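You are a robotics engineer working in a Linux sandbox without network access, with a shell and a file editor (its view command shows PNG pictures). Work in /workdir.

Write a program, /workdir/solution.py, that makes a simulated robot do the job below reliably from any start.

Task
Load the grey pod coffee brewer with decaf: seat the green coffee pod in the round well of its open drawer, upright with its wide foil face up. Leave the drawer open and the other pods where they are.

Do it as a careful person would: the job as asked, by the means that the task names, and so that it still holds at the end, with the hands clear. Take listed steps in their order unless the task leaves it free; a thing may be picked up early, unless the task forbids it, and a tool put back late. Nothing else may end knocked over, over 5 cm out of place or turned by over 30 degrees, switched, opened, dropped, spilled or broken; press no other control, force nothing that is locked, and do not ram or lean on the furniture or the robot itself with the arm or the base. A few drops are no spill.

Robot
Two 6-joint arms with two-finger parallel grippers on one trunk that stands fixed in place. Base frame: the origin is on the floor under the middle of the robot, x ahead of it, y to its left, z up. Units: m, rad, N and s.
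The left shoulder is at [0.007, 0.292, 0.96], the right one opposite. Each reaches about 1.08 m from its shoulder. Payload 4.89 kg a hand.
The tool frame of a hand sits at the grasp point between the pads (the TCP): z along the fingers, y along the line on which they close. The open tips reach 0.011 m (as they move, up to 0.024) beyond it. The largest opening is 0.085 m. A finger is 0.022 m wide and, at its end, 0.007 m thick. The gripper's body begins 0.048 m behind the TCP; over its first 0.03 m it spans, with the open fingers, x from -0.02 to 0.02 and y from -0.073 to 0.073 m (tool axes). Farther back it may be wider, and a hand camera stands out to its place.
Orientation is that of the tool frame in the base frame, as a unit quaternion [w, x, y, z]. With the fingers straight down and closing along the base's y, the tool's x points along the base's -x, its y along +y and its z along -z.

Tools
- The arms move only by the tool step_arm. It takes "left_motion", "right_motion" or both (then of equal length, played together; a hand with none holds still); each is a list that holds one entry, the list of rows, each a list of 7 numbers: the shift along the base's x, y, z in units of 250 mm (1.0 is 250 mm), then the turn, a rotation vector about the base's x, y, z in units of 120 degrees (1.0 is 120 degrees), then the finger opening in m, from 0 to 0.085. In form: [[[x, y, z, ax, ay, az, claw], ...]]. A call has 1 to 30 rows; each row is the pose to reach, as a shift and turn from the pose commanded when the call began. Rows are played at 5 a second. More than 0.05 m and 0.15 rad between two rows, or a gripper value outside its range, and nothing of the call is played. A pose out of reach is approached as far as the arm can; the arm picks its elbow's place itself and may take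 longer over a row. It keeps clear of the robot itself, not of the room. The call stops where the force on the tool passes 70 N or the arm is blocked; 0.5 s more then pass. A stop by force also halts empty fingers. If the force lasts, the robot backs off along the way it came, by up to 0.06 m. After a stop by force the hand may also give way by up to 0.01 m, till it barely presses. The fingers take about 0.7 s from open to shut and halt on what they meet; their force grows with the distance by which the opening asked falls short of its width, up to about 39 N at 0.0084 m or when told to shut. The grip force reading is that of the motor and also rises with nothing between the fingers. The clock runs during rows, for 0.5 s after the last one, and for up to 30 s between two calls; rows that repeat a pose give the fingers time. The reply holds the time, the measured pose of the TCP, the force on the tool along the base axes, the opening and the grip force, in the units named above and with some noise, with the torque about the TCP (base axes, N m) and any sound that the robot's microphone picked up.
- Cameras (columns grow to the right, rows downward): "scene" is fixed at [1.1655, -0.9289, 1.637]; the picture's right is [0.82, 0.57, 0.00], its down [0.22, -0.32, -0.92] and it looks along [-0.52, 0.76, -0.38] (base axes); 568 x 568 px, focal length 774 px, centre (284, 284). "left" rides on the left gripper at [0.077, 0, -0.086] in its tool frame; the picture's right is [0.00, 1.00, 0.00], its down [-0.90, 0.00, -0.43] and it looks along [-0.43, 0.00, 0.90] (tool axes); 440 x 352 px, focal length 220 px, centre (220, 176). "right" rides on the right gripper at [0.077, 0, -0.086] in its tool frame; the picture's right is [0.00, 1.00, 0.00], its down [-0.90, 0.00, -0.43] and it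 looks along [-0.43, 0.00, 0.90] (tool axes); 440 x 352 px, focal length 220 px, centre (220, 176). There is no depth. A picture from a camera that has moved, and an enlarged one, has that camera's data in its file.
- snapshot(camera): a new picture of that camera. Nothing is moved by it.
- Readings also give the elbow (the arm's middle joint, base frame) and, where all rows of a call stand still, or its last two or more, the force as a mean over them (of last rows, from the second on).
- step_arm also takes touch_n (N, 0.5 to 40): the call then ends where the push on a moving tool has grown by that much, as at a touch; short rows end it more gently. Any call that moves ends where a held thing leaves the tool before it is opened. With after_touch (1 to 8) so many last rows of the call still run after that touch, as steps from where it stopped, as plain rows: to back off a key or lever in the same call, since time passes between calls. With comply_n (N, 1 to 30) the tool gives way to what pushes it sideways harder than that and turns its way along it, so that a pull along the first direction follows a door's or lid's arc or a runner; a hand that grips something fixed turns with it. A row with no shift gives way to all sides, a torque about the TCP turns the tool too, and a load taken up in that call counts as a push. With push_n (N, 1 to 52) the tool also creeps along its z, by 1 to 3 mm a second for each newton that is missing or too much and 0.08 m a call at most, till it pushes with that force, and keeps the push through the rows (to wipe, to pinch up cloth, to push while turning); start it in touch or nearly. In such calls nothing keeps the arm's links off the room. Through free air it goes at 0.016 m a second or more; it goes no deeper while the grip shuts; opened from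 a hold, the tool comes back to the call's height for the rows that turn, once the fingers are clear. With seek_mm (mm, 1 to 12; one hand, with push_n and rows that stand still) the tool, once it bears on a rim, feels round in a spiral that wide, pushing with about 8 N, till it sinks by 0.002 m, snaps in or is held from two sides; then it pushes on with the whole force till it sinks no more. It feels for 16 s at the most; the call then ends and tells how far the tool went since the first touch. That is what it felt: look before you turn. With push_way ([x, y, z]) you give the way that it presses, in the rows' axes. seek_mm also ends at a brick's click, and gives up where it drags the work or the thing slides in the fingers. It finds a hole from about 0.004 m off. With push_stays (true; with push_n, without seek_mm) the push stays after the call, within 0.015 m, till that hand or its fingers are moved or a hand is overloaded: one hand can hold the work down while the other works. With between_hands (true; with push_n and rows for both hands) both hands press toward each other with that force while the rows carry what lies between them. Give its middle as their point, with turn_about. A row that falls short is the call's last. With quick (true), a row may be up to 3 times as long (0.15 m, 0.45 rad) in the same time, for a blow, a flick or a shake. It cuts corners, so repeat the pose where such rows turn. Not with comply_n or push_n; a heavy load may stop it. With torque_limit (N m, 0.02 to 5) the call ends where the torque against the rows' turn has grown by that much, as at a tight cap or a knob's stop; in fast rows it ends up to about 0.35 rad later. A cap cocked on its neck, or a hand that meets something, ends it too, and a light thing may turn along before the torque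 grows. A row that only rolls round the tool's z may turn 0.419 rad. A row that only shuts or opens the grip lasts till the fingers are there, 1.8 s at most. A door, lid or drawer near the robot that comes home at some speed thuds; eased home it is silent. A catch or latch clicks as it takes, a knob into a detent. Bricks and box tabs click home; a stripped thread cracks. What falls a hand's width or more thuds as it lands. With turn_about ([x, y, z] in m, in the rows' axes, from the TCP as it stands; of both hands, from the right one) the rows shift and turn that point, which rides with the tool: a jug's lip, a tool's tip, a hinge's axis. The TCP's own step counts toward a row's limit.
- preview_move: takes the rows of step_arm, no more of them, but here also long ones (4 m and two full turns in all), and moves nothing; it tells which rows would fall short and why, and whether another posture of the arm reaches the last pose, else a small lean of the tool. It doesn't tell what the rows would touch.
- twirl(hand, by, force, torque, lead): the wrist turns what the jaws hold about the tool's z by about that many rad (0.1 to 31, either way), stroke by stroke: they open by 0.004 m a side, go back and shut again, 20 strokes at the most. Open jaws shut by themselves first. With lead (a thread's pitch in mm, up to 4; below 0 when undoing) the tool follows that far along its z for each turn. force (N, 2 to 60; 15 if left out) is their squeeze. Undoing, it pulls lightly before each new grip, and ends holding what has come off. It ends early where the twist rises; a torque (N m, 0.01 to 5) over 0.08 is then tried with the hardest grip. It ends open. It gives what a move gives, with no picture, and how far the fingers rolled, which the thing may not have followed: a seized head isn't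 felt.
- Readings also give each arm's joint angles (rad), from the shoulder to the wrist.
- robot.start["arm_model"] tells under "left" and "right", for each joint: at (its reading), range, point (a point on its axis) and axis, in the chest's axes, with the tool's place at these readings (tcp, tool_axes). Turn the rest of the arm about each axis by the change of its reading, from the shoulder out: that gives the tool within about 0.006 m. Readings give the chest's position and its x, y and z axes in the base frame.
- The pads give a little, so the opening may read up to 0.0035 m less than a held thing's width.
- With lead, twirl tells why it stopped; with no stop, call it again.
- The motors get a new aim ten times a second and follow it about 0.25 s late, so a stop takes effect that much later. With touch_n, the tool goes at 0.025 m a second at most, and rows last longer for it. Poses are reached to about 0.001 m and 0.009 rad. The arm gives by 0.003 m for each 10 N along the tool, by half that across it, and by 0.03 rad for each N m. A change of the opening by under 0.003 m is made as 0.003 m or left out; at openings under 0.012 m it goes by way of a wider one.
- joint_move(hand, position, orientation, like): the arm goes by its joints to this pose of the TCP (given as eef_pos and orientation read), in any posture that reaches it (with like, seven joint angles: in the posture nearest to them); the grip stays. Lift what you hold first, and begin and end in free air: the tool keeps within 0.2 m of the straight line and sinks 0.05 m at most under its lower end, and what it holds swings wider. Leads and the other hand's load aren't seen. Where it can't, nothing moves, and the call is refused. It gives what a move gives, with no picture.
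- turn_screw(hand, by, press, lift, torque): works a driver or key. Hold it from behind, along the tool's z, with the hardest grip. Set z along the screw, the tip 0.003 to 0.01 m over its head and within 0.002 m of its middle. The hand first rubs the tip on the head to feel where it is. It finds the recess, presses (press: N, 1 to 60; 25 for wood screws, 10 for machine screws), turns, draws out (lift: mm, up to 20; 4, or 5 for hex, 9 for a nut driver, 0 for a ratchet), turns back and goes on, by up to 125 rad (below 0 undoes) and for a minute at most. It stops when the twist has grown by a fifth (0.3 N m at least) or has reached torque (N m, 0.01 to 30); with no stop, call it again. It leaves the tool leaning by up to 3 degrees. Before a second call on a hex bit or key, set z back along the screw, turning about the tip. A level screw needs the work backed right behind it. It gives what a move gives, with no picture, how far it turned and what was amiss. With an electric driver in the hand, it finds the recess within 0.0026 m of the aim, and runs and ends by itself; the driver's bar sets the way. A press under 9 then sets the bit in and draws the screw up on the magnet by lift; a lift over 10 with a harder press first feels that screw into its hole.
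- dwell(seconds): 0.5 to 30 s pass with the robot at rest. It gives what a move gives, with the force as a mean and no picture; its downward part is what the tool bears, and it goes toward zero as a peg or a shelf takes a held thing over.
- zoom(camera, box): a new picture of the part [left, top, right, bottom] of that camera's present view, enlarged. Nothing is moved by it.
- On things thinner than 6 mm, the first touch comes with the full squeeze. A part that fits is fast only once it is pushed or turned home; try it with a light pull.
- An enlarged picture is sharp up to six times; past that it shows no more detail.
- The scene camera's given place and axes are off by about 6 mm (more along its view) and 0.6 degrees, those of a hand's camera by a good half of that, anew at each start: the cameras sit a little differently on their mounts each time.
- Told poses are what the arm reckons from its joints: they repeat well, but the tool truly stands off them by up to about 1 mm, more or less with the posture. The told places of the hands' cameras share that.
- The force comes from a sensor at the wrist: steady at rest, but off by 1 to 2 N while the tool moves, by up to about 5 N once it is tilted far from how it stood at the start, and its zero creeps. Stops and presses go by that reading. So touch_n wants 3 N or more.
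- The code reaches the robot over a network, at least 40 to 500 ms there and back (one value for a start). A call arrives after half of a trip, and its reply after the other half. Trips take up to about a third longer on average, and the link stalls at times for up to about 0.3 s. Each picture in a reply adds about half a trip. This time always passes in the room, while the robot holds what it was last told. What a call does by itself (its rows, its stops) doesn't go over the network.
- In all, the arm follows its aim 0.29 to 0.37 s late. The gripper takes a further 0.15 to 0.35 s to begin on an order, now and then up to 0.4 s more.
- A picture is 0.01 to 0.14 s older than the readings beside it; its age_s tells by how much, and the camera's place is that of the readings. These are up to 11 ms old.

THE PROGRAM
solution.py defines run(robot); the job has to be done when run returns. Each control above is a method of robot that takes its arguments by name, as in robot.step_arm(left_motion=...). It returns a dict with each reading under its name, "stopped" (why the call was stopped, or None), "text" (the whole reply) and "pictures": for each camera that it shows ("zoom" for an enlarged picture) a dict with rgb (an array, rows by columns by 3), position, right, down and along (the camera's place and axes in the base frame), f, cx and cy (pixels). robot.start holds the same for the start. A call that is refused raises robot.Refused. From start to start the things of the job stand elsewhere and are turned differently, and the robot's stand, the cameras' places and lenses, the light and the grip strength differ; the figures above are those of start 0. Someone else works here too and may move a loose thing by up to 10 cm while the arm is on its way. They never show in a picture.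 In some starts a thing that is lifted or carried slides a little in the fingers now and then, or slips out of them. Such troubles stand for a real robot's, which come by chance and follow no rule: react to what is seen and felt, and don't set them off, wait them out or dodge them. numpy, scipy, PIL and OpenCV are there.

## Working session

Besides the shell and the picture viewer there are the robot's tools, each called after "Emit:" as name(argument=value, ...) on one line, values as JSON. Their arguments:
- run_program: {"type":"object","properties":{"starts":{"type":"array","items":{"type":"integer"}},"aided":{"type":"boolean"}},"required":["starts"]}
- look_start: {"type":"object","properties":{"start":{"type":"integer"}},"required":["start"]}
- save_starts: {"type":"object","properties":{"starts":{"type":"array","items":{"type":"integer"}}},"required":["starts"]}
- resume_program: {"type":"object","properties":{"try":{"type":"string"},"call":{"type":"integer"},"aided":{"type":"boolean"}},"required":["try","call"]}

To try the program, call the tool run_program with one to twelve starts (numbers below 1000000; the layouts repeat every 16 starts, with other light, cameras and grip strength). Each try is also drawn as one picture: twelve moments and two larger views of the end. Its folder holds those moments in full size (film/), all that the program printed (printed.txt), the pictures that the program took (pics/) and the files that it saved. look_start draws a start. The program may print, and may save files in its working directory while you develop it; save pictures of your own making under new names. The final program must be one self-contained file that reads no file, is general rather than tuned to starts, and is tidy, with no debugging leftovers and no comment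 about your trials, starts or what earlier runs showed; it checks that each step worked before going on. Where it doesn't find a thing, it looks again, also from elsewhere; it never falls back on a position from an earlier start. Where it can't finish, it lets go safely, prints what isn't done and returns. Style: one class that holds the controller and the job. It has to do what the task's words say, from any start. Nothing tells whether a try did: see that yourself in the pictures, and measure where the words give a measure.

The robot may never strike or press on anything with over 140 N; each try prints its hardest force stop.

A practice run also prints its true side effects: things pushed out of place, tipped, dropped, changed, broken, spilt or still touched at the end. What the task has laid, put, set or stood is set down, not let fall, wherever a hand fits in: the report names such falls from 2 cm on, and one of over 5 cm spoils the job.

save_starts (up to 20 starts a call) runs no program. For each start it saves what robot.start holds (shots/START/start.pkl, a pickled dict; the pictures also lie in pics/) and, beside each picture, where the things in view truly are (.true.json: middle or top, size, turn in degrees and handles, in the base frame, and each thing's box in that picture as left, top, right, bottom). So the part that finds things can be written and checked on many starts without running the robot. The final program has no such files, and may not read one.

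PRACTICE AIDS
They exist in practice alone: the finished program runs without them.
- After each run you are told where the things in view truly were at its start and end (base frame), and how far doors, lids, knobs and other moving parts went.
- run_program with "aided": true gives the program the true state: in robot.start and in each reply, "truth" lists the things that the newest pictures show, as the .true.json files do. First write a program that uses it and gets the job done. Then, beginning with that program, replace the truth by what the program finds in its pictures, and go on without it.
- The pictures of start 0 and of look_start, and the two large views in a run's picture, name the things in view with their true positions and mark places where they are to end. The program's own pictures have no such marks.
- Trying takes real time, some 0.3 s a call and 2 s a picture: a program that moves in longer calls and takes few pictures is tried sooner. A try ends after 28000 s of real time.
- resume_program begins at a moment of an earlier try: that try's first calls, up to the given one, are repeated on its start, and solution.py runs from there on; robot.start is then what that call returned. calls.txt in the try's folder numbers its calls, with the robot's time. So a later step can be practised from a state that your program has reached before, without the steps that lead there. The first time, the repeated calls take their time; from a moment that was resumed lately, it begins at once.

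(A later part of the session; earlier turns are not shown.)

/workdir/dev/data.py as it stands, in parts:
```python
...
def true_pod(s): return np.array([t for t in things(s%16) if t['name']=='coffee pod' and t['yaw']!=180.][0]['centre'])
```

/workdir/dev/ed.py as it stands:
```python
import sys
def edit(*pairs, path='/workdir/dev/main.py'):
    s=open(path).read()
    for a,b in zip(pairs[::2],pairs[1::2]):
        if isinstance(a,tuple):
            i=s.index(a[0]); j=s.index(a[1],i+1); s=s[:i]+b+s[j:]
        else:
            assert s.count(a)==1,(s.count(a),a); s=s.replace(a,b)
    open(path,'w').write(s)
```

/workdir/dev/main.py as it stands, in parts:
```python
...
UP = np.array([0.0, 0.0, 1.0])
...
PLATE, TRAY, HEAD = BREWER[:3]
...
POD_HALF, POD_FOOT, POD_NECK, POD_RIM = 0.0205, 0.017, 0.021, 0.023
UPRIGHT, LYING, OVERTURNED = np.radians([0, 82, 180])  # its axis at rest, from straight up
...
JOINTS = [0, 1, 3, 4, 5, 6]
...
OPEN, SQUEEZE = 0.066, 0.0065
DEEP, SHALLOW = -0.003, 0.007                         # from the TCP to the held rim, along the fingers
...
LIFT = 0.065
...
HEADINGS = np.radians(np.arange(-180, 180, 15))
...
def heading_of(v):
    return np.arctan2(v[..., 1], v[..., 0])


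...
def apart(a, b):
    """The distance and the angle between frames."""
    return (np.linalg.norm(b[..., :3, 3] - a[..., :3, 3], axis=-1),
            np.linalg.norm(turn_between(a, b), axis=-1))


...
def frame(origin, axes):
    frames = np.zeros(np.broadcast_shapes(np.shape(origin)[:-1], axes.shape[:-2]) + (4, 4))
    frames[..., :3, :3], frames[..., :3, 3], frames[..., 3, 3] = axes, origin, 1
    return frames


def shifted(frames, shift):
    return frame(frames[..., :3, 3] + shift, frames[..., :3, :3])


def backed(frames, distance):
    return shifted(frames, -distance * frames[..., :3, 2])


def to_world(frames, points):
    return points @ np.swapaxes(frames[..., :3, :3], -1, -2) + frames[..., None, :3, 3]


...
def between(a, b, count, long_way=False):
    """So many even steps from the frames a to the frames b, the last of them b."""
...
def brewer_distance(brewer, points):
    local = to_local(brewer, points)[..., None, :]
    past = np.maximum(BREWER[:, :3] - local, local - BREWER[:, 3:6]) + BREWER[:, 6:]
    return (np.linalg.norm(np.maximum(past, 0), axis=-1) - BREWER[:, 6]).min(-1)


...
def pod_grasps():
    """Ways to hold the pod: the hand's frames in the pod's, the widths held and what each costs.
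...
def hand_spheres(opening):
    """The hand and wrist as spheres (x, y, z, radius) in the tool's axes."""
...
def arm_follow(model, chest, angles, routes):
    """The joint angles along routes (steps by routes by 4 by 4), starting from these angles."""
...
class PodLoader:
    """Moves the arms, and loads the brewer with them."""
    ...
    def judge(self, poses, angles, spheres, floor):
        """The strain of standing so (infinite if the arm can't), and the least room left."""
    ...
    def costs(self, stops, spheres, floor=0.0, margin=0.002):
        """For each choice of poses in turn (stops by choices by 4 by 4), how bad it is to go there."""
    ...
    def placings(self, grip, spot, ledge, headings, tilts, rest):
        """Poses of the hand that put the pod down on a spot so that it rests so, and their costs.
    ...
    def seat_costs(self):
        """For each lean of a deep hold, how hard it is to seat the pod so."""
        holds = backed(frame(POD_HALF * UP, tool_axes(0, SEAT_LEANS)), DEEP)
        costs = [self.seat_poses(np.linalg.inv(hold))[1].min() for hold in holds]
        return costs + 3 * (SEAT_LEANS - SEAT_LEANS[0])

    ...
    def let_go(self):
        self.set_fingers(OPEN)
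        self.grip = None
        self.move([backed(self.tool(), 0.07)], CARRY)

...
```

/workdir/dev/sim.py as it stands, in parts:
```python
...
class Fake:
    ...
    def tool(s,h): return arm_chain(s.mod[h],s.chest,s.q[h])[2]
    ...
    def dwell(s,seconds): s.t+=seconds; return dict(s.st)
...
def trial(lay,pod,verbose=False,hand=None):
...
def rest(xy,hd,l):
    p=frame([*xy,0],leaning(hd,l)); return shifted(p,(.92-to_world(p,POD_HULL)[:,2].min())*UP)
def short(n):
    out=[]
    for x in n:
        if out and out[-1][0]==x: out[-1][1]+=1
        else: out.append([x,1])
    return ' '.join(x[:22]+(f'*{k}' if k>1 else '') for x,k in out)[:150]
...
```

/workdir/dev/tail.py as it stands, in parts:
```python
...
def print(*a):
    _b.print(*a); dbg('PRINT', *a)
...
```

```bash
cd /workdir && cat > dev/one.py <<'EOF'
import sys; sys.path.insert(0,'/workdir/dev')
from sim import *
a=sys.argv; 
pg=M.PodLoader.go
def go(s,goals,costs=(0,)):
    k=pg(s,goals,costs)
    if len(goals)>500 and k is not None and s.grip is None: print('  grasp kind',k//24,'cost',round(costs[k],1),'by kind',np.round(costs.reshape(-1,24).min(1),1),'pod',s.pod[:3,3].round(3),np.degrees(heading_of(s.pod[:3,2])).round())
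    return k
M.PodLoader.go=go
np.set_printoptions(linewidth=250)
R,c=trial(int(a[1]),rest([float(a[2]),float(a[3])],float(a[4]),np.radians(float(a[5]))),len(a)>6); print(short(R.notes))
EOF
python3 dev/one.py 4 0.479 -0.033 0.16 82 v | head -42
```

```text
    l 6 [0.36  0.2   1.372] [-0. 34.] [ 0.4 -0.5  1.6  1.7  1.8  0.4] 
    r 6 [ 0.36  -0.2    1.372] [ 0. 34.] [ 0.4 -0.5  1.6  1.7  1.8  0.4] 
    l 6 [0.28  0.38  1.372] [49. nan] [-0.5 -0.5  1.3  0.8  1.6 -0.5] 
    r 10 [ 0.469 -0.033  1.097] [ 1. 10.] [0.6 0.1 1.7 1.9 1.7 0.5] 
    r 6 [ 0.392 -0.035  1.071] [ 1. 40.] [ 0.8 -0.1  2.1  2.6  2.   0.7] 
    r 4 [ 0.447 -0.038  1.024] [ 9. 33.] [0.6 0.  2.1 2.7 1.8 0.4] 
  grasp kind 10 cost 6.5 by kind [inf inf inf inf inf inf inf 7.5 7.1 6.8 6.5 8.6 inf inf 8.1 9.1 inf inf inf inf 7.9 7.6 7.3 7.1 6.9 inf inf 8.2 9.2] pod [ 0.479 -0.033  0.94 ] 9.0
    r 6 [ 0.471 -0.034  0.986] [ 9. 33.] [0.6 0.1 2.1 2.8 1.8 0.4] 
    r 6 [ 0.495 -0.03   0.949] [ 9. 33.] [0.6 0.2 2.1 2.9 1.8 0.4] 
    r 2 [ 0.495 -0.03   0.949] [ 9. 33.] [0.6 0.2 2.1 2.9 1.8 0.4] HELD
    r 3 [ 0.495 -0.03   1.014] [ 9. 33.] [0.6 0.1 2.  2.7 1.8 0.4] HELD
    r 8 [ 0.487 -0.089  1.01 ] [ 0. 32.] [0.5 0.  2.1 2.7 1.8 0.5] HELD
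    r 9 [ 0.487 -0.089  0.945] [ 0. 32.] [0.5 0.1 2.2 2.9 1.8 0.5] HELD
    r 2 [ 0.487 -0.089  0.945] [ 0. 32.] [0.5 0.1 2.2 2.9 1.8 0.5] 
    r 3 [ 0.449 -0.089  1.004] [ 0. 32.] [ 0.6 -0.   2.2  2.7  1.9  0.5] 
    r 4 [ 0.46  -0.089  1.097] [ 1. 10.] [ 0.5 -0.   1.8  1.9  1.6  0.4] 
    r 6 [ 0.383 -0.091  1.071] [ 1. 40.] [ 0.7 -0.2  2.3  2.6  2.   0.6] 
    r 4 [ 0.46  -0.089  1.035] [ 0. 18.] [ 0.5 -0.   2.   2.2  1.7  0.5] 
  grasp kind 9 cost 6.8 by kind [inf inf inf inf inf inf inf 7.5 7.1 6.8 7.  9.  inf inf 8.2 9.2 inf inf inf inf 7.9 7.6 7.3 7.1 7.4 inf inf 8.2 9.2] pod [ 0.47  -0.089  0.94 ] -0.0
    r 6 [ 0.474 -0.089  0.992] [ 0. 18.] [0.5 0.  2.  2.4 1.7 0.5] 
    r 6 [ 0.488 -0.089  0.949] [ 0. 18.] [0.5 0.1 2.1 2.5 1.7 0.5] 
    r 2 [ 0.488 -0.089  0.949] [ 0. 18.] [0.5 0.1 2.1 2.5 1.7 0.5] HELD
    r 3 [ 0.488 -0.089  1.014] [ 0. 18.] [0.5 0.  2.  2.3 1.7 0.5] HELD
    r 8 [ 0.488 -0.089  1.011] [ 0. 16.] [0.5 0.  2.  2.3 1.7 0.4] HELD
    r 9 [ 0.488 -0.089  0.946] [ 0. 16.] [0.5 0.1 2.1 2.4 1.7 0.4] HELD
    r 2 [ 0.488 -0.089  0.946] [ 0. 16.] [0.5 0.1 2.1 2.4 1.7 0.4] 
    r 3 [ 0.469 -0.089  1.013] [ 0. 16.] [0.5 0.  2.  2.3 1.7 0.5] 
    r 4 [ 0.46  -0.089  1.097] [ 1. 10.] [ 0.5 -0.   1.8  1.9  1.6  0.4] 
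    r 6 [ 0.383 -0.091  1.071] [ 1. 40.] [ 0.7 -0.2  2.3  2.6  2.   0.6] 
    r 4 [ 0.46  -0.089  1.035] [ 0. 18.] [ 0.5 -0.   2.   2.2  1.7  0.5] 
  grasp kind 9 cost 6.8 by kind [inf inf inf inf inf inf inf 7.5 7.1 6.8 7.  9.  inf inf 8.2 9.2 inf inf inf inf 7.9 7.6 7.3 7.1 7.4 inf inf 8.2 9.2] pod [ 0.47  -0.089  0.94 ] 0.0
    r 6 [ 0.474 -0.089  0.992] [ 0. 18.] [0.5 0.  2.  2.4 1.7 0.5] 
    r 6 [ 0.488 -0.089  0.949] [ 0. 18.] [0.5 0.1 2.1 2.5 1.7 0.5] 
    r 2 [ 0.488 -0.089  0.949] [ 0. 18.] [0.5 0.1 2.1 2.5 1.7 0.5] HELD
    r 3 [ 0.488 -0.089  1.014] [ 0. 18.] [0.5 0.  2.  2.3 1.7 0.5] HELD
    r 8 [ 0.488 -0.089  1.011] [ 0. 20.] [0.5 0.  2.  2.4 1.7 0.5] HELD
    r 9 [ 0.488 -0.089  0.946] [ 0. 20.] [0.5 0.1 2.1 2.5 1.7 0.5] HELD
    r 2 [ 0.488 -0.089  0.946] [ 0. 20.] [0.5 0.1 2.1 2.5 1.7 0.5] 
    r 3 [ 0.464 -0.089  1.012] [ 0. 20.] [ 0.5 -0.   2.   2.3  1.7  0.5] 
    r 4 [ 0.46  -0.089  1.097] [ 1. 10.] [ 0.5 -0.   1.8  1.9  1.6  0.4] 
    r 6 [ 0.383 -0.091  1.071] [ 1. 40.] [ 0.7 -0.2  2.3  2.6  2.   0.6] 
    r 4 [ 0.46  -0.089  1.035] [ 0. 18.] [ 0.5 -0.   2.   2.2  1.7  0.5] /workdir/dev/sim.py:39: RuntimeWarning: invalid value encountered in arccos
  if s.v: print('   ',h[0],len(rows),s.tool(h)[:3,3].round(3),np.degrees([heading_of(s.tool(h)[:3,2]),np.arccos(-s.tool(h)[2,2])]).round(),s.q[h].round(1),'HELD' if s.held else '')
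```

```bash
cd /workdir && python3 - <<'EOF'
import sys; sys.path.insert(0,'dev')
from ed import edit
edit(
('    def grasp_costs(self):','    def handy_spot'),
'''    def reach_costs(self, grasps):
        """How hard it is to come to each of these grasps and to lift the pod from there."""
        coming = self.costs([backed(grasps, 0.09), backed(grasps, 0.04), grasps], hand_spheres(OPEN))
        leaving = self.costs([grasps, shifted(grasps, LIFT * UP)], hand_spheres(2 * POD_RIM))
        return np.maximum(coming, leaving) - grasps[:, :3, 2] @ self.inward

    def grasp_costs(self):
        """For each way to hold the pod where it is, how hard it is to take it so and to go on."""
        holds, _, cost = pod_grasps()
        direct = np.repeat(self.seat_costs(), len(HEADINGS))
        cost[:len(direct)] = np.minimum(direct, cost[:len(direct)])
        return cost + self.reach_costs(self.pod @ holds)

''',
('        effort = np.minimum(self.costs([hands','        return spots[(effort'),
'''        effort = np.minimum(self.reach_costs(hands.reshape(-1, 4, 4)), 3).reshape(len(spots), -1).mean(1)
''',
'np.minimum(self.costs([frame(spot + 2 * POD_HALF * UP, from_foil)], hand_spheres(OPEN)), 6)',
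'np.minimum(self.reach_costs(frame(spot + 2 * POD_HALF * UP, from_foil)), 6)',
'''        kinds += [(rim, sign * lean, straight, SHALLOW, 0.045, 4.0 if lean < 0.9 else 7.0)
                  for lean in np.radians([20, 35, 42, 50, 65, 82, 100, 115, 130])]
''','''        kinds += [(rim, sign * lean, straight, SHALLOW, 0.045, np.interp(lean, [1.0, 1.4], [4, 7]))
                  for lean in np.radians([20, 35, 42, 50, 65, 82, 100, 115, 130])]
''',
'np.radians(np.arange(-56, 57, 4))','np.radians(np.arange(-64, 65, 4))',
)
EOF
(OMP_NUM_THREADS=1 python3 dev/sim.py fall 60 1 > /tmp/a.txt 2>&1 & OMP_NUM_THREADS=1 python3 dev/sim.py fall 60 0 > /tmp/b.txt 2>&1; wait); cat /tmp/a.txt /tmp/b.txt
```

```text
2 [0.729 0.03 ] -1.51 82 t95 room1 elb2.2 pan-0.5 nr put82 put0 nr*16 OK
0 [ 0.745 -0.039] 1.9 82 t96 room1 elb2.0 pan-0.5 put82 put0 OK
0 [0.803 0.044] -0.49 82 t95 room1 elb2.0 pan-0.5 put82 nr put0 OK
1 [ 0.755 -0.105] -0.85 82 t96 room1 elb2.2 pan-0.5 put82 put0 OK
7 [0.444 0.034] -0.07 82 t102 room1 elb2.3 pan-0.5 put82 put0 OK
0 [0.548 0.298] -0.36 0 t375 room12 elb2.2 pan-0.5 nr*2 put0 nr*2 put0 nr*2 put0 nr*2 put0 nr*2 put0 nr*2 put0 nr*2 put0 nr*2 put0 nr*2 put0 nr*2 put0 nr*2 put0 nr*2 put0 nr*2 put0 nr*2 put0 nr*2 put0 
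2 [ 0.643 -0.066] 0.7 82 t96 room1 elb2.3 pan-0.5 put82 nr put0 OK
1 [ 0.699 -0.167] 2.17 82 t106 room1 elb2.3 pan-0.5 nr*20 put82 put0 OK
59 / 60 t,cpu,held [76.1  5.9 26.7]
7 [0.622 0.049] 0.77 82 t101 room1 elb2.3 pan-0.5 put82 put0 OK
0 [0.859 0.078] 2.85 82 t101 room-0 elb2.0 pan-0.5 nr*22 put82 put0 OK
1 [ 0.632 -0.128] 1.47 82 t96 room1 elb2.3 pan-0.5 put82 put0 OK
7 [0.573 0.073] 1.44 82 t102 room1 elb2.2 pan-0.5 put82 nr*3 put0 nr OK
4 [0.584 0.064] 1.46 82 t81 room1 elb2.3 pan-0.5 ch nr*12 put0 OK
0 [0.705 0.041] 2.03 82 t97 room1 elb2.0 pan-0.5 put82 put0 OK
2 [0.547 0.338] 0.64 82 t93 room1 elb2.3 pan-0.5 put82 put0 OK
7 [0.546 0.01 ] 0.49 82 t101 room1 elb2.3 pan-0.5 put82 put0 OK
7 [ 0.643 -0.099] -0.49 180 t93 room1 elb2.0 pan-0.5 put82 nr*3 put0 nr*315 ch nr OK
0 [0.892 0.195] 1.82 180 t131 room1 elb1.9 pan-0.5 ch put82 put0 OK
2 [0.581 0.077] 1.28 82 t100 room1 elb2.3 pan-0.5 put82 put0 OK
1 [ 0.78  -0.155] 0.52 82 t100 room1 elb2.3 pan-0.5 put82 nr put0 OK
7 [ 0.788 -0.139] -0.94 82 t96 room1 elb2.3 pan-0.5 put82 put0 nr*315 ch nr OK
60 / 60 t,cpu,held [78.9  7.  27.4]
```

```bash
cd /workdir && python3 dev/one.py 7 0.643 -0.099 -0.49 180 v 2>/dev/null | cut -c1-110 | tail -22;  python3 dev/one.py 0 0.548 0.298 -0.36 0 v 2>/dev/null | cut -c1-150 | head -30
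```

```text
    r 9 [ 0.454 -0.012  0.962] [150.  48.] [0.3 0.4 1.5 1.3 1.  0.6] HELD
    r 2 [ 0.454 -0.012  0.962] [150.  48.] [0.3 0.4 1.5 1.3 1.  0.6] 
    r 3 [ 0.499 -0.038  1.009] [150.  48.] [0.3 0.5 1.4 1.2 1.  0.6] 
    l 16 [ 0.44  -0.011  1.098] [ 3. 10.] [0.7 0.1 1.6 1.9 1.7 0.7] 
    l 6 [ 0.363 -0.014  1.072] [ 3. 40.] [1.  0.  2.  2.4 2.1 0.9] 
    l 2 [ 0.4   -0.012  1.032] [ 3. 35.] [0.9 0.1 2.  2.5 2.  0.8] 
  grasp kind 0 cost -0.6 by kind [-0.6 -0.3 -0.   3.7  3.4  3.3  3.3  inf  inf  inf  inf  inf  inf  inf  inf  
    l 6 [ 0.426 -0.011  0.995] [ 3. 35.] [0.8 0.2 2.  2.6 2.  0.8] 
    l 6 [ 0.452 -0.01   0.959] [ 3. 35.] [0.8 0.2 2.  2.7 2.  0.7] 
    l 2 [ 0.452 -0.01   0.959] [ 3. 35.] [0.8 0.2 2.  2.7 2.  0.7] HELD
    l 3 [ 0.452 -0.01   1.024] [ 3. 35.] [0.8 0.1 2.  2.6 2.  0.7] HELD
    l 4 [0.5   0.056 1.024] [24. 35.] [0.7 0.2 1.9 2.4 2.1 1. ] HELD
    l 9 [0.5   0.056 1.289] [24. 35.] [0.7 0.1 1.3 1.7 2.1 1. ] HELD
    l 6 [0.637 0.117 1.289] [24. 35.] [0.4 0.2 1.2 1.8 2.  0.8] HELD
    l 5 [0.637 0.117 1.254] [24. 35.] [0.4 0.2 1.3 1.9 2.  0.8] HELD
    l 4 [0.637 0.117 1.229] [24. 35.] [0.4 0.2 1.4 2.  2.  0.8] HELD
    l 2 [0.637 0.117 1.229] [24. 35.] [0.4 0.2 1.4 2.  2.  0.8] 
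    l 3 [0.6   0.1   1.286] [24. 35.] [0.5 0.2 1.3 1.8 2.  0.8] 
    l 8 [0.59  0.139 1.352] [-27.  25.] [ 0.2  0.1  1.1  1.6  1.5 -0.2] 
    l 6 [0.588 0.189 1.334] [-57.  40.] [-0.1 -0.1  1.4  1.7  1.  -1. ] 
    l 12 [0.28  0.38  1.372] [-16.  nan] [-0.5 -0.5  1.3  0.8  1.6 -0.5] 
put82 nr*3 put0 nr*315 ch nr OK
    l 6 [0.36  0.2   1.372] [ 0. 34.] [ 0.4 -0.5  1.6  1.6  1.8  0.4] 
    r 6 [ 0.36  -0.2    1.372] [-0. 34.] [ 0.4 -0.5  1.6  1.7  1.8  0.4] 
    r 6 [ 0.28  -0.38   1.372] [-11.  nan] [-0.5 -0.5  1.3  0.8  1.6 -0.5] 
    l 11 [0.539 0.295 1.098] [17. 10.] [ 0.  -0.1  1.8  1.9  1.6  0.3] 
    l 6 [0.474 0.252 1.072] [32. 40.] [ 0.4 -0.2  2.2  2.5  2.1  0.8] 
    l 12 [0.563 0.25  1.032] [107.  35.] [0.3 0.3 1.5 1.4 2.1 2.3] 
  grasp kind 0 cost 1.7 by kind [1.7 1.9 2.  4.3 4.7 4.7 4.6 inf inf inf inf inf inf inf inf inf 4.5 4.9 4.9 4.8 6.  inf inf inf inf inf inf inf inf] 
    l 6 [0.555 0.275 0.995] [107.  35.] [0.3 0.3 1.6 1.6 2.1 2.2] 
    l 6 [0.547 0.3   0.959] [107.  35.] [0.2 0.3 1.7 1.7 2.1 2.2] 
    l 2 [0.547 0.3   0.959] [107.  35.] [0.2 0.3 1.7 1.7 2.1 2.2] HELD
    l 3 [0.547 0.3   1.024] [107.  35.] [0.2 0.2 1.6 1.5 2.1 2.2] HELD
    l 10 [0.667 0.039 1.024] [59. 35.] [0.6 0.6 1.2 1.8 2.2 1.6] HELD
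    l 7 [0.627 0.076 1.02 ] [60. 36.] [0.6 0.5 1.4 1.9 2.2 1.6] HELD
    l 9 [0.627 0.076 0.955] [60. 36.] [0.6 0.5 1.5 2.  2.2 1.6] HELD
    l 2 [0.627 0.076 0.955] [60. 36.] [0.6 0.5 1.5 2.  2.2 1.6] 
    l 3 [0.607 0.04  1.011] [60. 36.] [0.6 0.5 1.4 1.8 2.2 1.7] 
    l 4 [0.622 0.066 1.098] [62. 10.] [0.4 0.4 1.2 1.6 1.7 1.5] 
    l 6 [ 0.586 -0.003  1.072] [62. 40.] [0.7 0.5 1.1 1.5 2.2 1.9] 
    l 2 [0.603 0.03  1.032] [62. 35.] [0.6 0.5 1.3 1.7 2.2 1.7] 
  grasp kind 0 cost 0.1 by kind [0.1 0.2 0.3 3.7 3.5 3.4 3.3 inf inf inf inf inf inf inf inf inf 4.2 4.  3.9 3.8 4.7 inf inf inf inf inf inf inf inf] 
    l 6 [0.615 0.053 0.995] [62. 35.] [0.6 0.5 1.4 1.8 2.2 1.7] 
    l 6 [0.628 0.076 0.959] [62. 35.] [0.6 0.5 1.5 2.  2.2 1.7] 
    l 2 [0.628 0.076 0.959] [62. 35.] [0.6 0.5 1.5 2.  2.2 1.7] HELD
    l 3 [0.628 0.076 1.024] [62. 35.] [0.6 0.5 1.4 1.8 2.2 1.7] HELD
    l 2 [0.667 0.04  1.024] [64. 35.] [0.6 0.6 1.1 1.7 2.2 1.7] HELD
    l 7 [0.627 0.076 1.02 ] [60. 36.] [0.6 0.5 1.4 1.9 2.2 1.6] HELD
    l 9 [0.627 0.076 0.955] [60. 36.] [0.6 0.5 1.5 2.  2.2 1.6] HELD
    l 2 [0.627 0.076 0.955] [60. 36.] [0.6 0.5 1.5 2.  2.2 1.6] 
    l 3 [0.607 0.04  1.011] [60. 36.] [0.6 0.5 1.4 1.8 2.2 1.7] 
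    l 4 [0.622 0.066 1.098] [62. 10.] [0.4 0.4 1.2 1.6 1.7 1.5] 
```

```bash
cd /workdir && python3 - <<'EOF'
import sys; sys.path.insert(0,'dev')
from ed import edit
edit(
('        ends = [np.array([end, shifted(end, 0.1 * UP)','        halfway = np.concatenate'),
'''        ends = [np.array([end, shifted(end, 0.1 * UP), shifted(end, -0.1 * self.inward), backed(end, 0.1),
                          frame(open_air, end[:3, :3])]) for end in (here, goal)]
        first, last = np.repeat(ends[0], len(ends[1]), axis=0), np.tile(ends[1], (len(ends[0]), 1, 1))
''')
EOF
cat > dev/two.py <<'EOF'
import sys; sys.path.insert(0,'/workdir/dev')
from sim import *
a=sys.argv; n=[0]
pr=M.PodLoader.route_to
def rt(s,g):
    r=pr(s,g)
    if r is None and n[0]<4:
        n[0]+=1; sp=hand_spheres(s.opening); mod=s.models[s.hand]
        P=np.r_[s.tool()[None],between(s.tool(),g,8)][:,None]; q=arm_follow(mod,s.chest,np.array(s.state[s.hand+'_joint angles'])[JOINTS],P)
        st,room=s.judge(P,q,sp,.038); print(s.hand,'from',s.tool()[:3,3].round(3),'to',g[:3,3].round(3),np.degrees([heading_of(g[:3,2]),np.arccos(-g[2,2])]).round(),q[-1,0].round(2),st.T.round(1),(room.T*1e3).round())
    return r
M.PodLoader.route_to=rt
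np.set_printoptions(linewidth=250,suppress=True)
R,c=trial(int(a[1]),rest([float(a[2]),float(a[3])],float(a[4]),np.radians(float(a[5]))),len(a)>6); print(short(R.notes))
EOF
python3 dev/two.py 0 0.548 0.298 -0.36 0;python3 dev/two.py 7 0.643 -0.099 -0.49 180; python3 dev/two.py 1 0.699 -0.167 2.17 82;  python3 dev/two.py 0 0.859 0.078 2.85 82
```

```text
left from [0.667 0.039 1.024] to [0.667 0.039 1.289] [59. 35.] [0.57 0.8  0.13 0.92 2.18 1.6 ] [[0.  0.  0.  0.  0.  0.  0.1 0.7 inf]] [[36. 47. 62. 72. 65. 47. 43. 56. 81.]]
left from [0.667 0.039 1.024] to [0.667 0.039 1.289] [59. 35.] [0.57 0.8  0.13 0.92 2.18 1.6 ] [[0.  0.  0.  0.  0.  0.  0.1 0.7 inf]] [[36. 47. 62. 72. 65. 47. 43. 56. 81.]]
left from [0.667 0.04  1.024] to [0.667 0.04  1.289] [64. 35.] [0.57 0.75 0.22 0.89 2.18 1.71] [[0.  0.  0.  0.  0.  0.  0.5 inf inf]] [[30. 43. 61. 72. 67. 49. 44. 58. 82.]]
left from [0.667 0.04  1.024] to [0.667 0.04  1.289] [64. 35.] [0.57 0.75 0.22 0.89 2.18 1.71] [[0.  0.  0.  0.  0.  0.  0.5 inf inf]] [[30. 43. 61. 72. 67. 49. 44. 58. 82.]]
nr*2 put0 nr*2 put0 nr*2 put0 nr*2 put0 nr*2 put0 nr*2 put0 nr*2 put0 nr*2 put0 nr*2 put0 nr*2 put0 nr*2 put0 nr*2 put0 nr*2 put0 nr*2 put0 nr*2 put0 
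put82 put0 OK
put0 OK
put0 OK
```

```bash
cd /workdir && python3 - <<'EOF'
import sys; sys.path.insert(0,'dev')
from ed import edit
edit(
('    def seat_poses(self, grip):','    def seat_costs'),
'''    def before_drawer(self, poses):
        """Where the hand rises to on its way to these poses in the drawer."""
        return shifted(poses, 0.15 * self.brewer[:3, 0] + 0.06 * UP)

    def seat_poses(self, grip):
        """Poses of the hand that stand the pod in the well, and their costs."""
        seat, out = self.brewer[:3, 3], self.brewer[:3, 0]
        headings, tilts = heading_of(-out) + np.radians(np.arange(-15, 16, 5)), np.radians(np.arange(26, 53))
        poses, cost = self.placings(grip, seat, seat[2] + TRAY[5], headings, tilts, UPRIGHT)
        cost += self.costs([self.before_drawer(poses)], hand_spheres(2 * POD_RIM))
        return poses, cost + 3 * abs(poses[:, :3, 1] @ out)

''',
'front = shifted(pose, 0.15 * self.brewer[:3, 0] + 0.06 * UP)','front = self.before_drawer(pose)',
'.min() + 2.5 < costs','.min() + 2 < costs',
)
EOF
(OMP_NUM_THREADS=1 python3 dev/sim.py fall 60 1 > /tmp/a.txt 2>&1 & OMP_NUM_THREADS=1 python3 dev/sim.py moved 120 5 > /tmp/b.txt 2>&1; wait); grep -v "pan-0.5 put82 put0 OK" /tmp/a.txt; cat /tmp/b.txt; cat dev/main.py dev/tail.py > solution.py
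```

```text
0 [0.803 0.044] -0.49 82 t95 room1 elb2.0 pan-0.5 put82 nr put0 OK
11 [ 0.636 -0.12 ] -2.2 82 t70 room-10 elb2.3 pan-0.5 put0 OK
60 / 60 t,cpu,held [69.9  6.6 24.1]
120 / 120 t,cpu,held [47.8  3.6 16.2]
```

```bash
cd /workdir && sed -i "s/'HELD' if s.held else '')/'HELD' if s.held else '',round(s.minroom*1e3))/" dev/sim.py && python3 dev/one.py 11 0.636 -0.12 -2.2 82 v 2>/dev/null | cut -c1-130 | head -16
```

```text
    l 6 [0.36  0.2   1.371] [ 0. 34.] [ 0.4 -0.5  1.6  1.7  1.8  0.4]  223
    r 6 [ 0.36  -0.2    1.371] [-0. 34.] [ 0.4 -0.5  1.6  1.7  1.8  0.4]  223
    l 6 [0.28  0.38  1.371] [180.  nan] [-0.5 -0.5  1.3  0.8  1.6 -0.5]  223
    r 12 [ 0.626 -0.121  1.097] [ 4. 10.] [0.3 0.2 1.5 1.9 1.6 0.2]  117
    r 6 [ 0.549 -0.126  1.071] [ 4. 40.] [ 0.4 -0.   2.1  2.8  1.8  0.3]  117
    r 8 [ 0.582 -0.194  1.009] [54. 47.] [-0.1  0.   2.2  2.8  0.9 -0.9]  70
  grasp kind 17 cost 3.7 by kind [inf inf inf 6.9 4.  4.1 4.1 5.3 7.8 inf inf inf inf inf 7.9 8.9 inf 3.7 3.8 3.8 5.  7.2 inf inf 
    r 6 [ 0.602 -0.167  0.978] [54. 47.] [-0.1  0.2  2.2  2.9  0.9 -0.8]  40
    r 6 [ 0.621 -0.141  0.948] [54. 47.] [ 0.   0.3  2.2  3.   0.9 -0.7]  9
    r 2 [ 0.621 -0.141  0.948] [54. 47.] [ 0.   0.3  2.2  3.   0.9 -0.7] HELD 6
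    r 3 [ 0.621 -0.141  1.013] [54. 47.] [ 0.   0.2  2.1  2.8  0.9 -0.7] HELD 6
    r 17 [ 0.479 -0.063  1.028] [-150.   36.] [ 0.5  0.5  1.2  1.1  1.6 -0. ] HELD 6
    r 9 [ 0.479 -0.063  0.963] [-150.   36.] [ 0.5  0.5  1.3  1.2  1.6 -0. ] HELD 4
    r 2 [ 0.479 -0.063  0.963] [-150.   36.] [ 0.5  0.5  1.3  1.2  1.6 -0. ]  4
    r 3 [ 0.514 -0.042  1.02 ] [-150.   36.] [ 0.5  0.6  1.   1.   1.6 -0. ]  3
    r 11 [ 0.465 -0.068  1.098] [19. 10.] [ 0.5 -0.   1.8  1.9  1.6  0.1]  -10
```

```bash
cd /workdir && cat > /tmp/three.py <<'EOF'
import sys; sys.path.insert(0,'/workdir/dev')
from sim import *
a=sys.argv
pr=M.PodLoader.route_to
def rt(s,g):
    r=pr(s,g)
    if r is not None:
        sp=hand_spheres(s.opening); st=np.r_[s.tool()[None],r]
        P=np.concatenate([between(x,y,24) for x,y in zip(st,st[1:])]); d=brewer_distance(s.brewer,to_world(P,sp[:,:3]))-sp[:,3]
        print(round(d.min()*1e3),np.unravel_index(d.argmin(),d.shape),round(d[2::3].min()*1e3), np.round(apart(st[:-1],st[1:]),2).tolist())
    return r
M.PodLoader.route_to=rt
R,c=trial(int(a[1]),rest([float(a[2]),float(a[3])],float(a[4]),np.radians(float(a[5]))),len(a)>6); print(short(R.notes))
EOF
python3 /tmp/three.py 11 0.636 -0.12 -2.2 82
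```

```text
243 (np.int64(0), np.int64(11)) 243 [[0.0, 0.1, 0.1, 0.0], [0.0, 0.3, 0.3, 0.0]]
117 (np.int64(71), np.int64(7)) 117 [[0.0, 0.19, 0.19, 0.0], [0.0, 0.22, 0.22, 0.0]]
117 (np.int64(0), np.int64(7)) 117 [[0.0, 0.04, 0.04, 0.0], [0.0, 0.26, 0.26, 0.0]]
155 (np.int64(0), np.int64(7)) 155 [[0.0, 0.05, 0.05, 0.0], [0.0, 0.44, 0.44, 0.0]]
8 (np.int64(95), np.int64(27)) 8 [[0.0, 0.1, 0.1, 0.1], [0.0, 0.75, 0.75, 0.0]]
-14 (np.int64(11), np.int64(27)) -14 [[0.1, 0.05, 0.05, 0.0], [0.0, 0.41, 0.41, 0.0]]
128 (np.int64(0), np.int64(22)) 128 [[0.0, 0.04, 0.04, 0.0], [0.0, 0.29, 0.29, 0.0]]
203 (np.int64(71), np.int64(22)) 203 [[0.0, 0.03, 0.03, 0.0], [0.0, 0.04, 0.04, 0.0]]
96 (np.int64(71), np.int64(22)) 96 [[0.0, 0.06, 0.06, 0.0], [0.0, 0.17, 0.17, 0.0]]
46 (np.int64(49), np.int64(0)) 46 [[0.1, 0.08, 0.08, 0.0], [0.0, 0.0, 0.0, 0.0]]
39 (np.int64(0), np.int64(3)) 39 [[0.0, 0.03, 0.03, 0.0], [0.0, 0.23, 0.23, 0.0]]
92 (np.int64(71), np.int64(14)) 92 [[0.0, 0.04, 0.04, 0.0], [0.0, 0.54, 0.54, 0.0]]
92 (np.int64(0), np.int64(14)) 92 [[0.0, 0.29, 0.29, 0.0], [0.0, 0.36, 0.36, 0.0]]
put0 OK
```

```bash
cd /workdir && python3 - <<'EOF'
import sys; sys.path.insert(0,'dev')
from ed import edit
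edit(
'''        """The strain of standing so (infinite if the arm can't), and the least room left."""''',
'''        """The strain of standing so (infinite if the arm can't), and the room to each obstacle."""''',
'''        room = np.minimum.reduce([height - floor, brewer_distance(self.brewer, points), overhead, mast]) - radii
''','''        room = np.array([height - floor, brewer_distance(self.brewer, points), overhead, mast]) - radii
''',
'cost = np.where(room > margin, strain, np.inf).max(0)','cost = np.where(room.min(0) > margin, strain, np.inf).max(0)',
'''        cost += 40 * np.maximum(0.025 - room, 0).mean(0)
        cost[room.min(0) < min(0.004, room[0, 0] - 0.001)] = np.inf
''','''        cost += 40 * np.maximum(0.025 - room, 0).sum(0).mean(0)
        cost[(room.min(1) < np.minimum(0.004, room[:, 0] - 0.001)).any(0)] = np.inf
''',
'''    middle = [(-0.036, 0, -0.1, 0.024)] + [(0, 0, -z, 0.044) for z in (0.11, 0.15, 0.19, 0.23, 0.27)]
''','''    middle = [(-0.036, 0, -0.1, 0.024), (0, 0, -0.11, 0.044)]
    middle += [(0, 0, -z, 0.055) for z in (0.15, 0.19, 0.23, 0.27)]
''',
'''        cost = self.costs([shifted(poses, height * UP) for height in (0.06, 0.008)], spheres)
''','''        cost = self.costs([shifted(poses, 0.06 * UP), shifted(poses, 0.008 * UP), backed(poses, 0.07)], spheres)
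''',
'''                self.let_go()
                self.state = self.robot.dwell(seconds=1.0)''','''                self.grip, self.opening = None, OPEN
                self.state = self.robot.dwell(seconds=1.0)''',
)
EOF
cat > /tmp/four.py <<'EOF'
import sys; sys.path.insert(0,'/workdir/dev')
from sim import *
ps=M.PodLoader.seat_costs
def sc(s):
    r=ps(s); print(s.hand,r.round(2),end=' '); return r
M.PodLoader.seat_costs=sc
for l in (0,1,2,4,7,11): print(l,short(trial(l,rest(true_pod(l)[:2],0,0))[0].notes))
EOF
python3 /tmp/four.py
(OMP_NUM_THREADS=1 python3 dev/sim.py fall 70 1 > /tmp/a.txt 2>&1 & OMP_NUM_THREADS=1 python3 dev/sim.py fall 70 5 > /tmp/b.txt 2>&1; wait); cat /tmp/a.txt /tmp/b.txt | grep -v "room[0-9].*pan-0.5 put82 put0 OK"; cat dev/main.py dev/tail.py > solution.py
```

```text
left [1.73 1.8  1.88] right [2.06 1.14 0.83] 0 OK
left [0.   0.37 0.89] right [0.   0.37 0.89] 1 OK
left [0.   0.37 0.68] right [0.   0.37 0.68] 2 OK
left [0.   0.37 0.94] right [0.   0.37 0.94] 4 OK
left [0.   0.37 0.68] right [0.   0.37 0.68] 7 OK
left [0.   0.37 0.68] right [0.   0.37 0.68] 11 OK
2 [0.729 0.03 ] -1.51 82 t97 room1 elb2.2 pan-0.5 nr put82 put0 OK
1 [ 0.755 -0.105] -0.85 82 t104 room1 elb2.3 pan-0.5 put82 nr*4 put0 OK
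70 / 70 t,cpu,held [70.7  5.9 24.6]
0 [0.945 0.204] 2.16 0 t607 room19 elb1.8 pan-0.5 ch*2 nr The hand found no way  ch*2 nr The hand found no way  ch*2 nr The hand found no way  ch*2 nr The hand found no way  ch*2 nr The hand found no 
0 [0.878 0.134] -1.44 82 t52 room44 elb1.7 pan-0.5 The hand found no way *16 The green pod is not s
1 [ 0.665 -0.009] -0.84 82 t106 room1 elb2.3 pan-0.5 put82 nr*4 put0 OK
1 [ 0.427 -0.201] -2.48 82 t75 room1 elb2.2 pan-0.5 ch put0 OK
11 [0.664 0.299] -0.17 82 t120 room1 elb2.3 pan-0.5 put82*2 put0 OK
2 [0.461 0.375] 3.12 82 t77 room1 elb2.3 pan-0.5 ch put0 OK
68 / 70 t,cpu,held [81.2  7.6 25. ]
```

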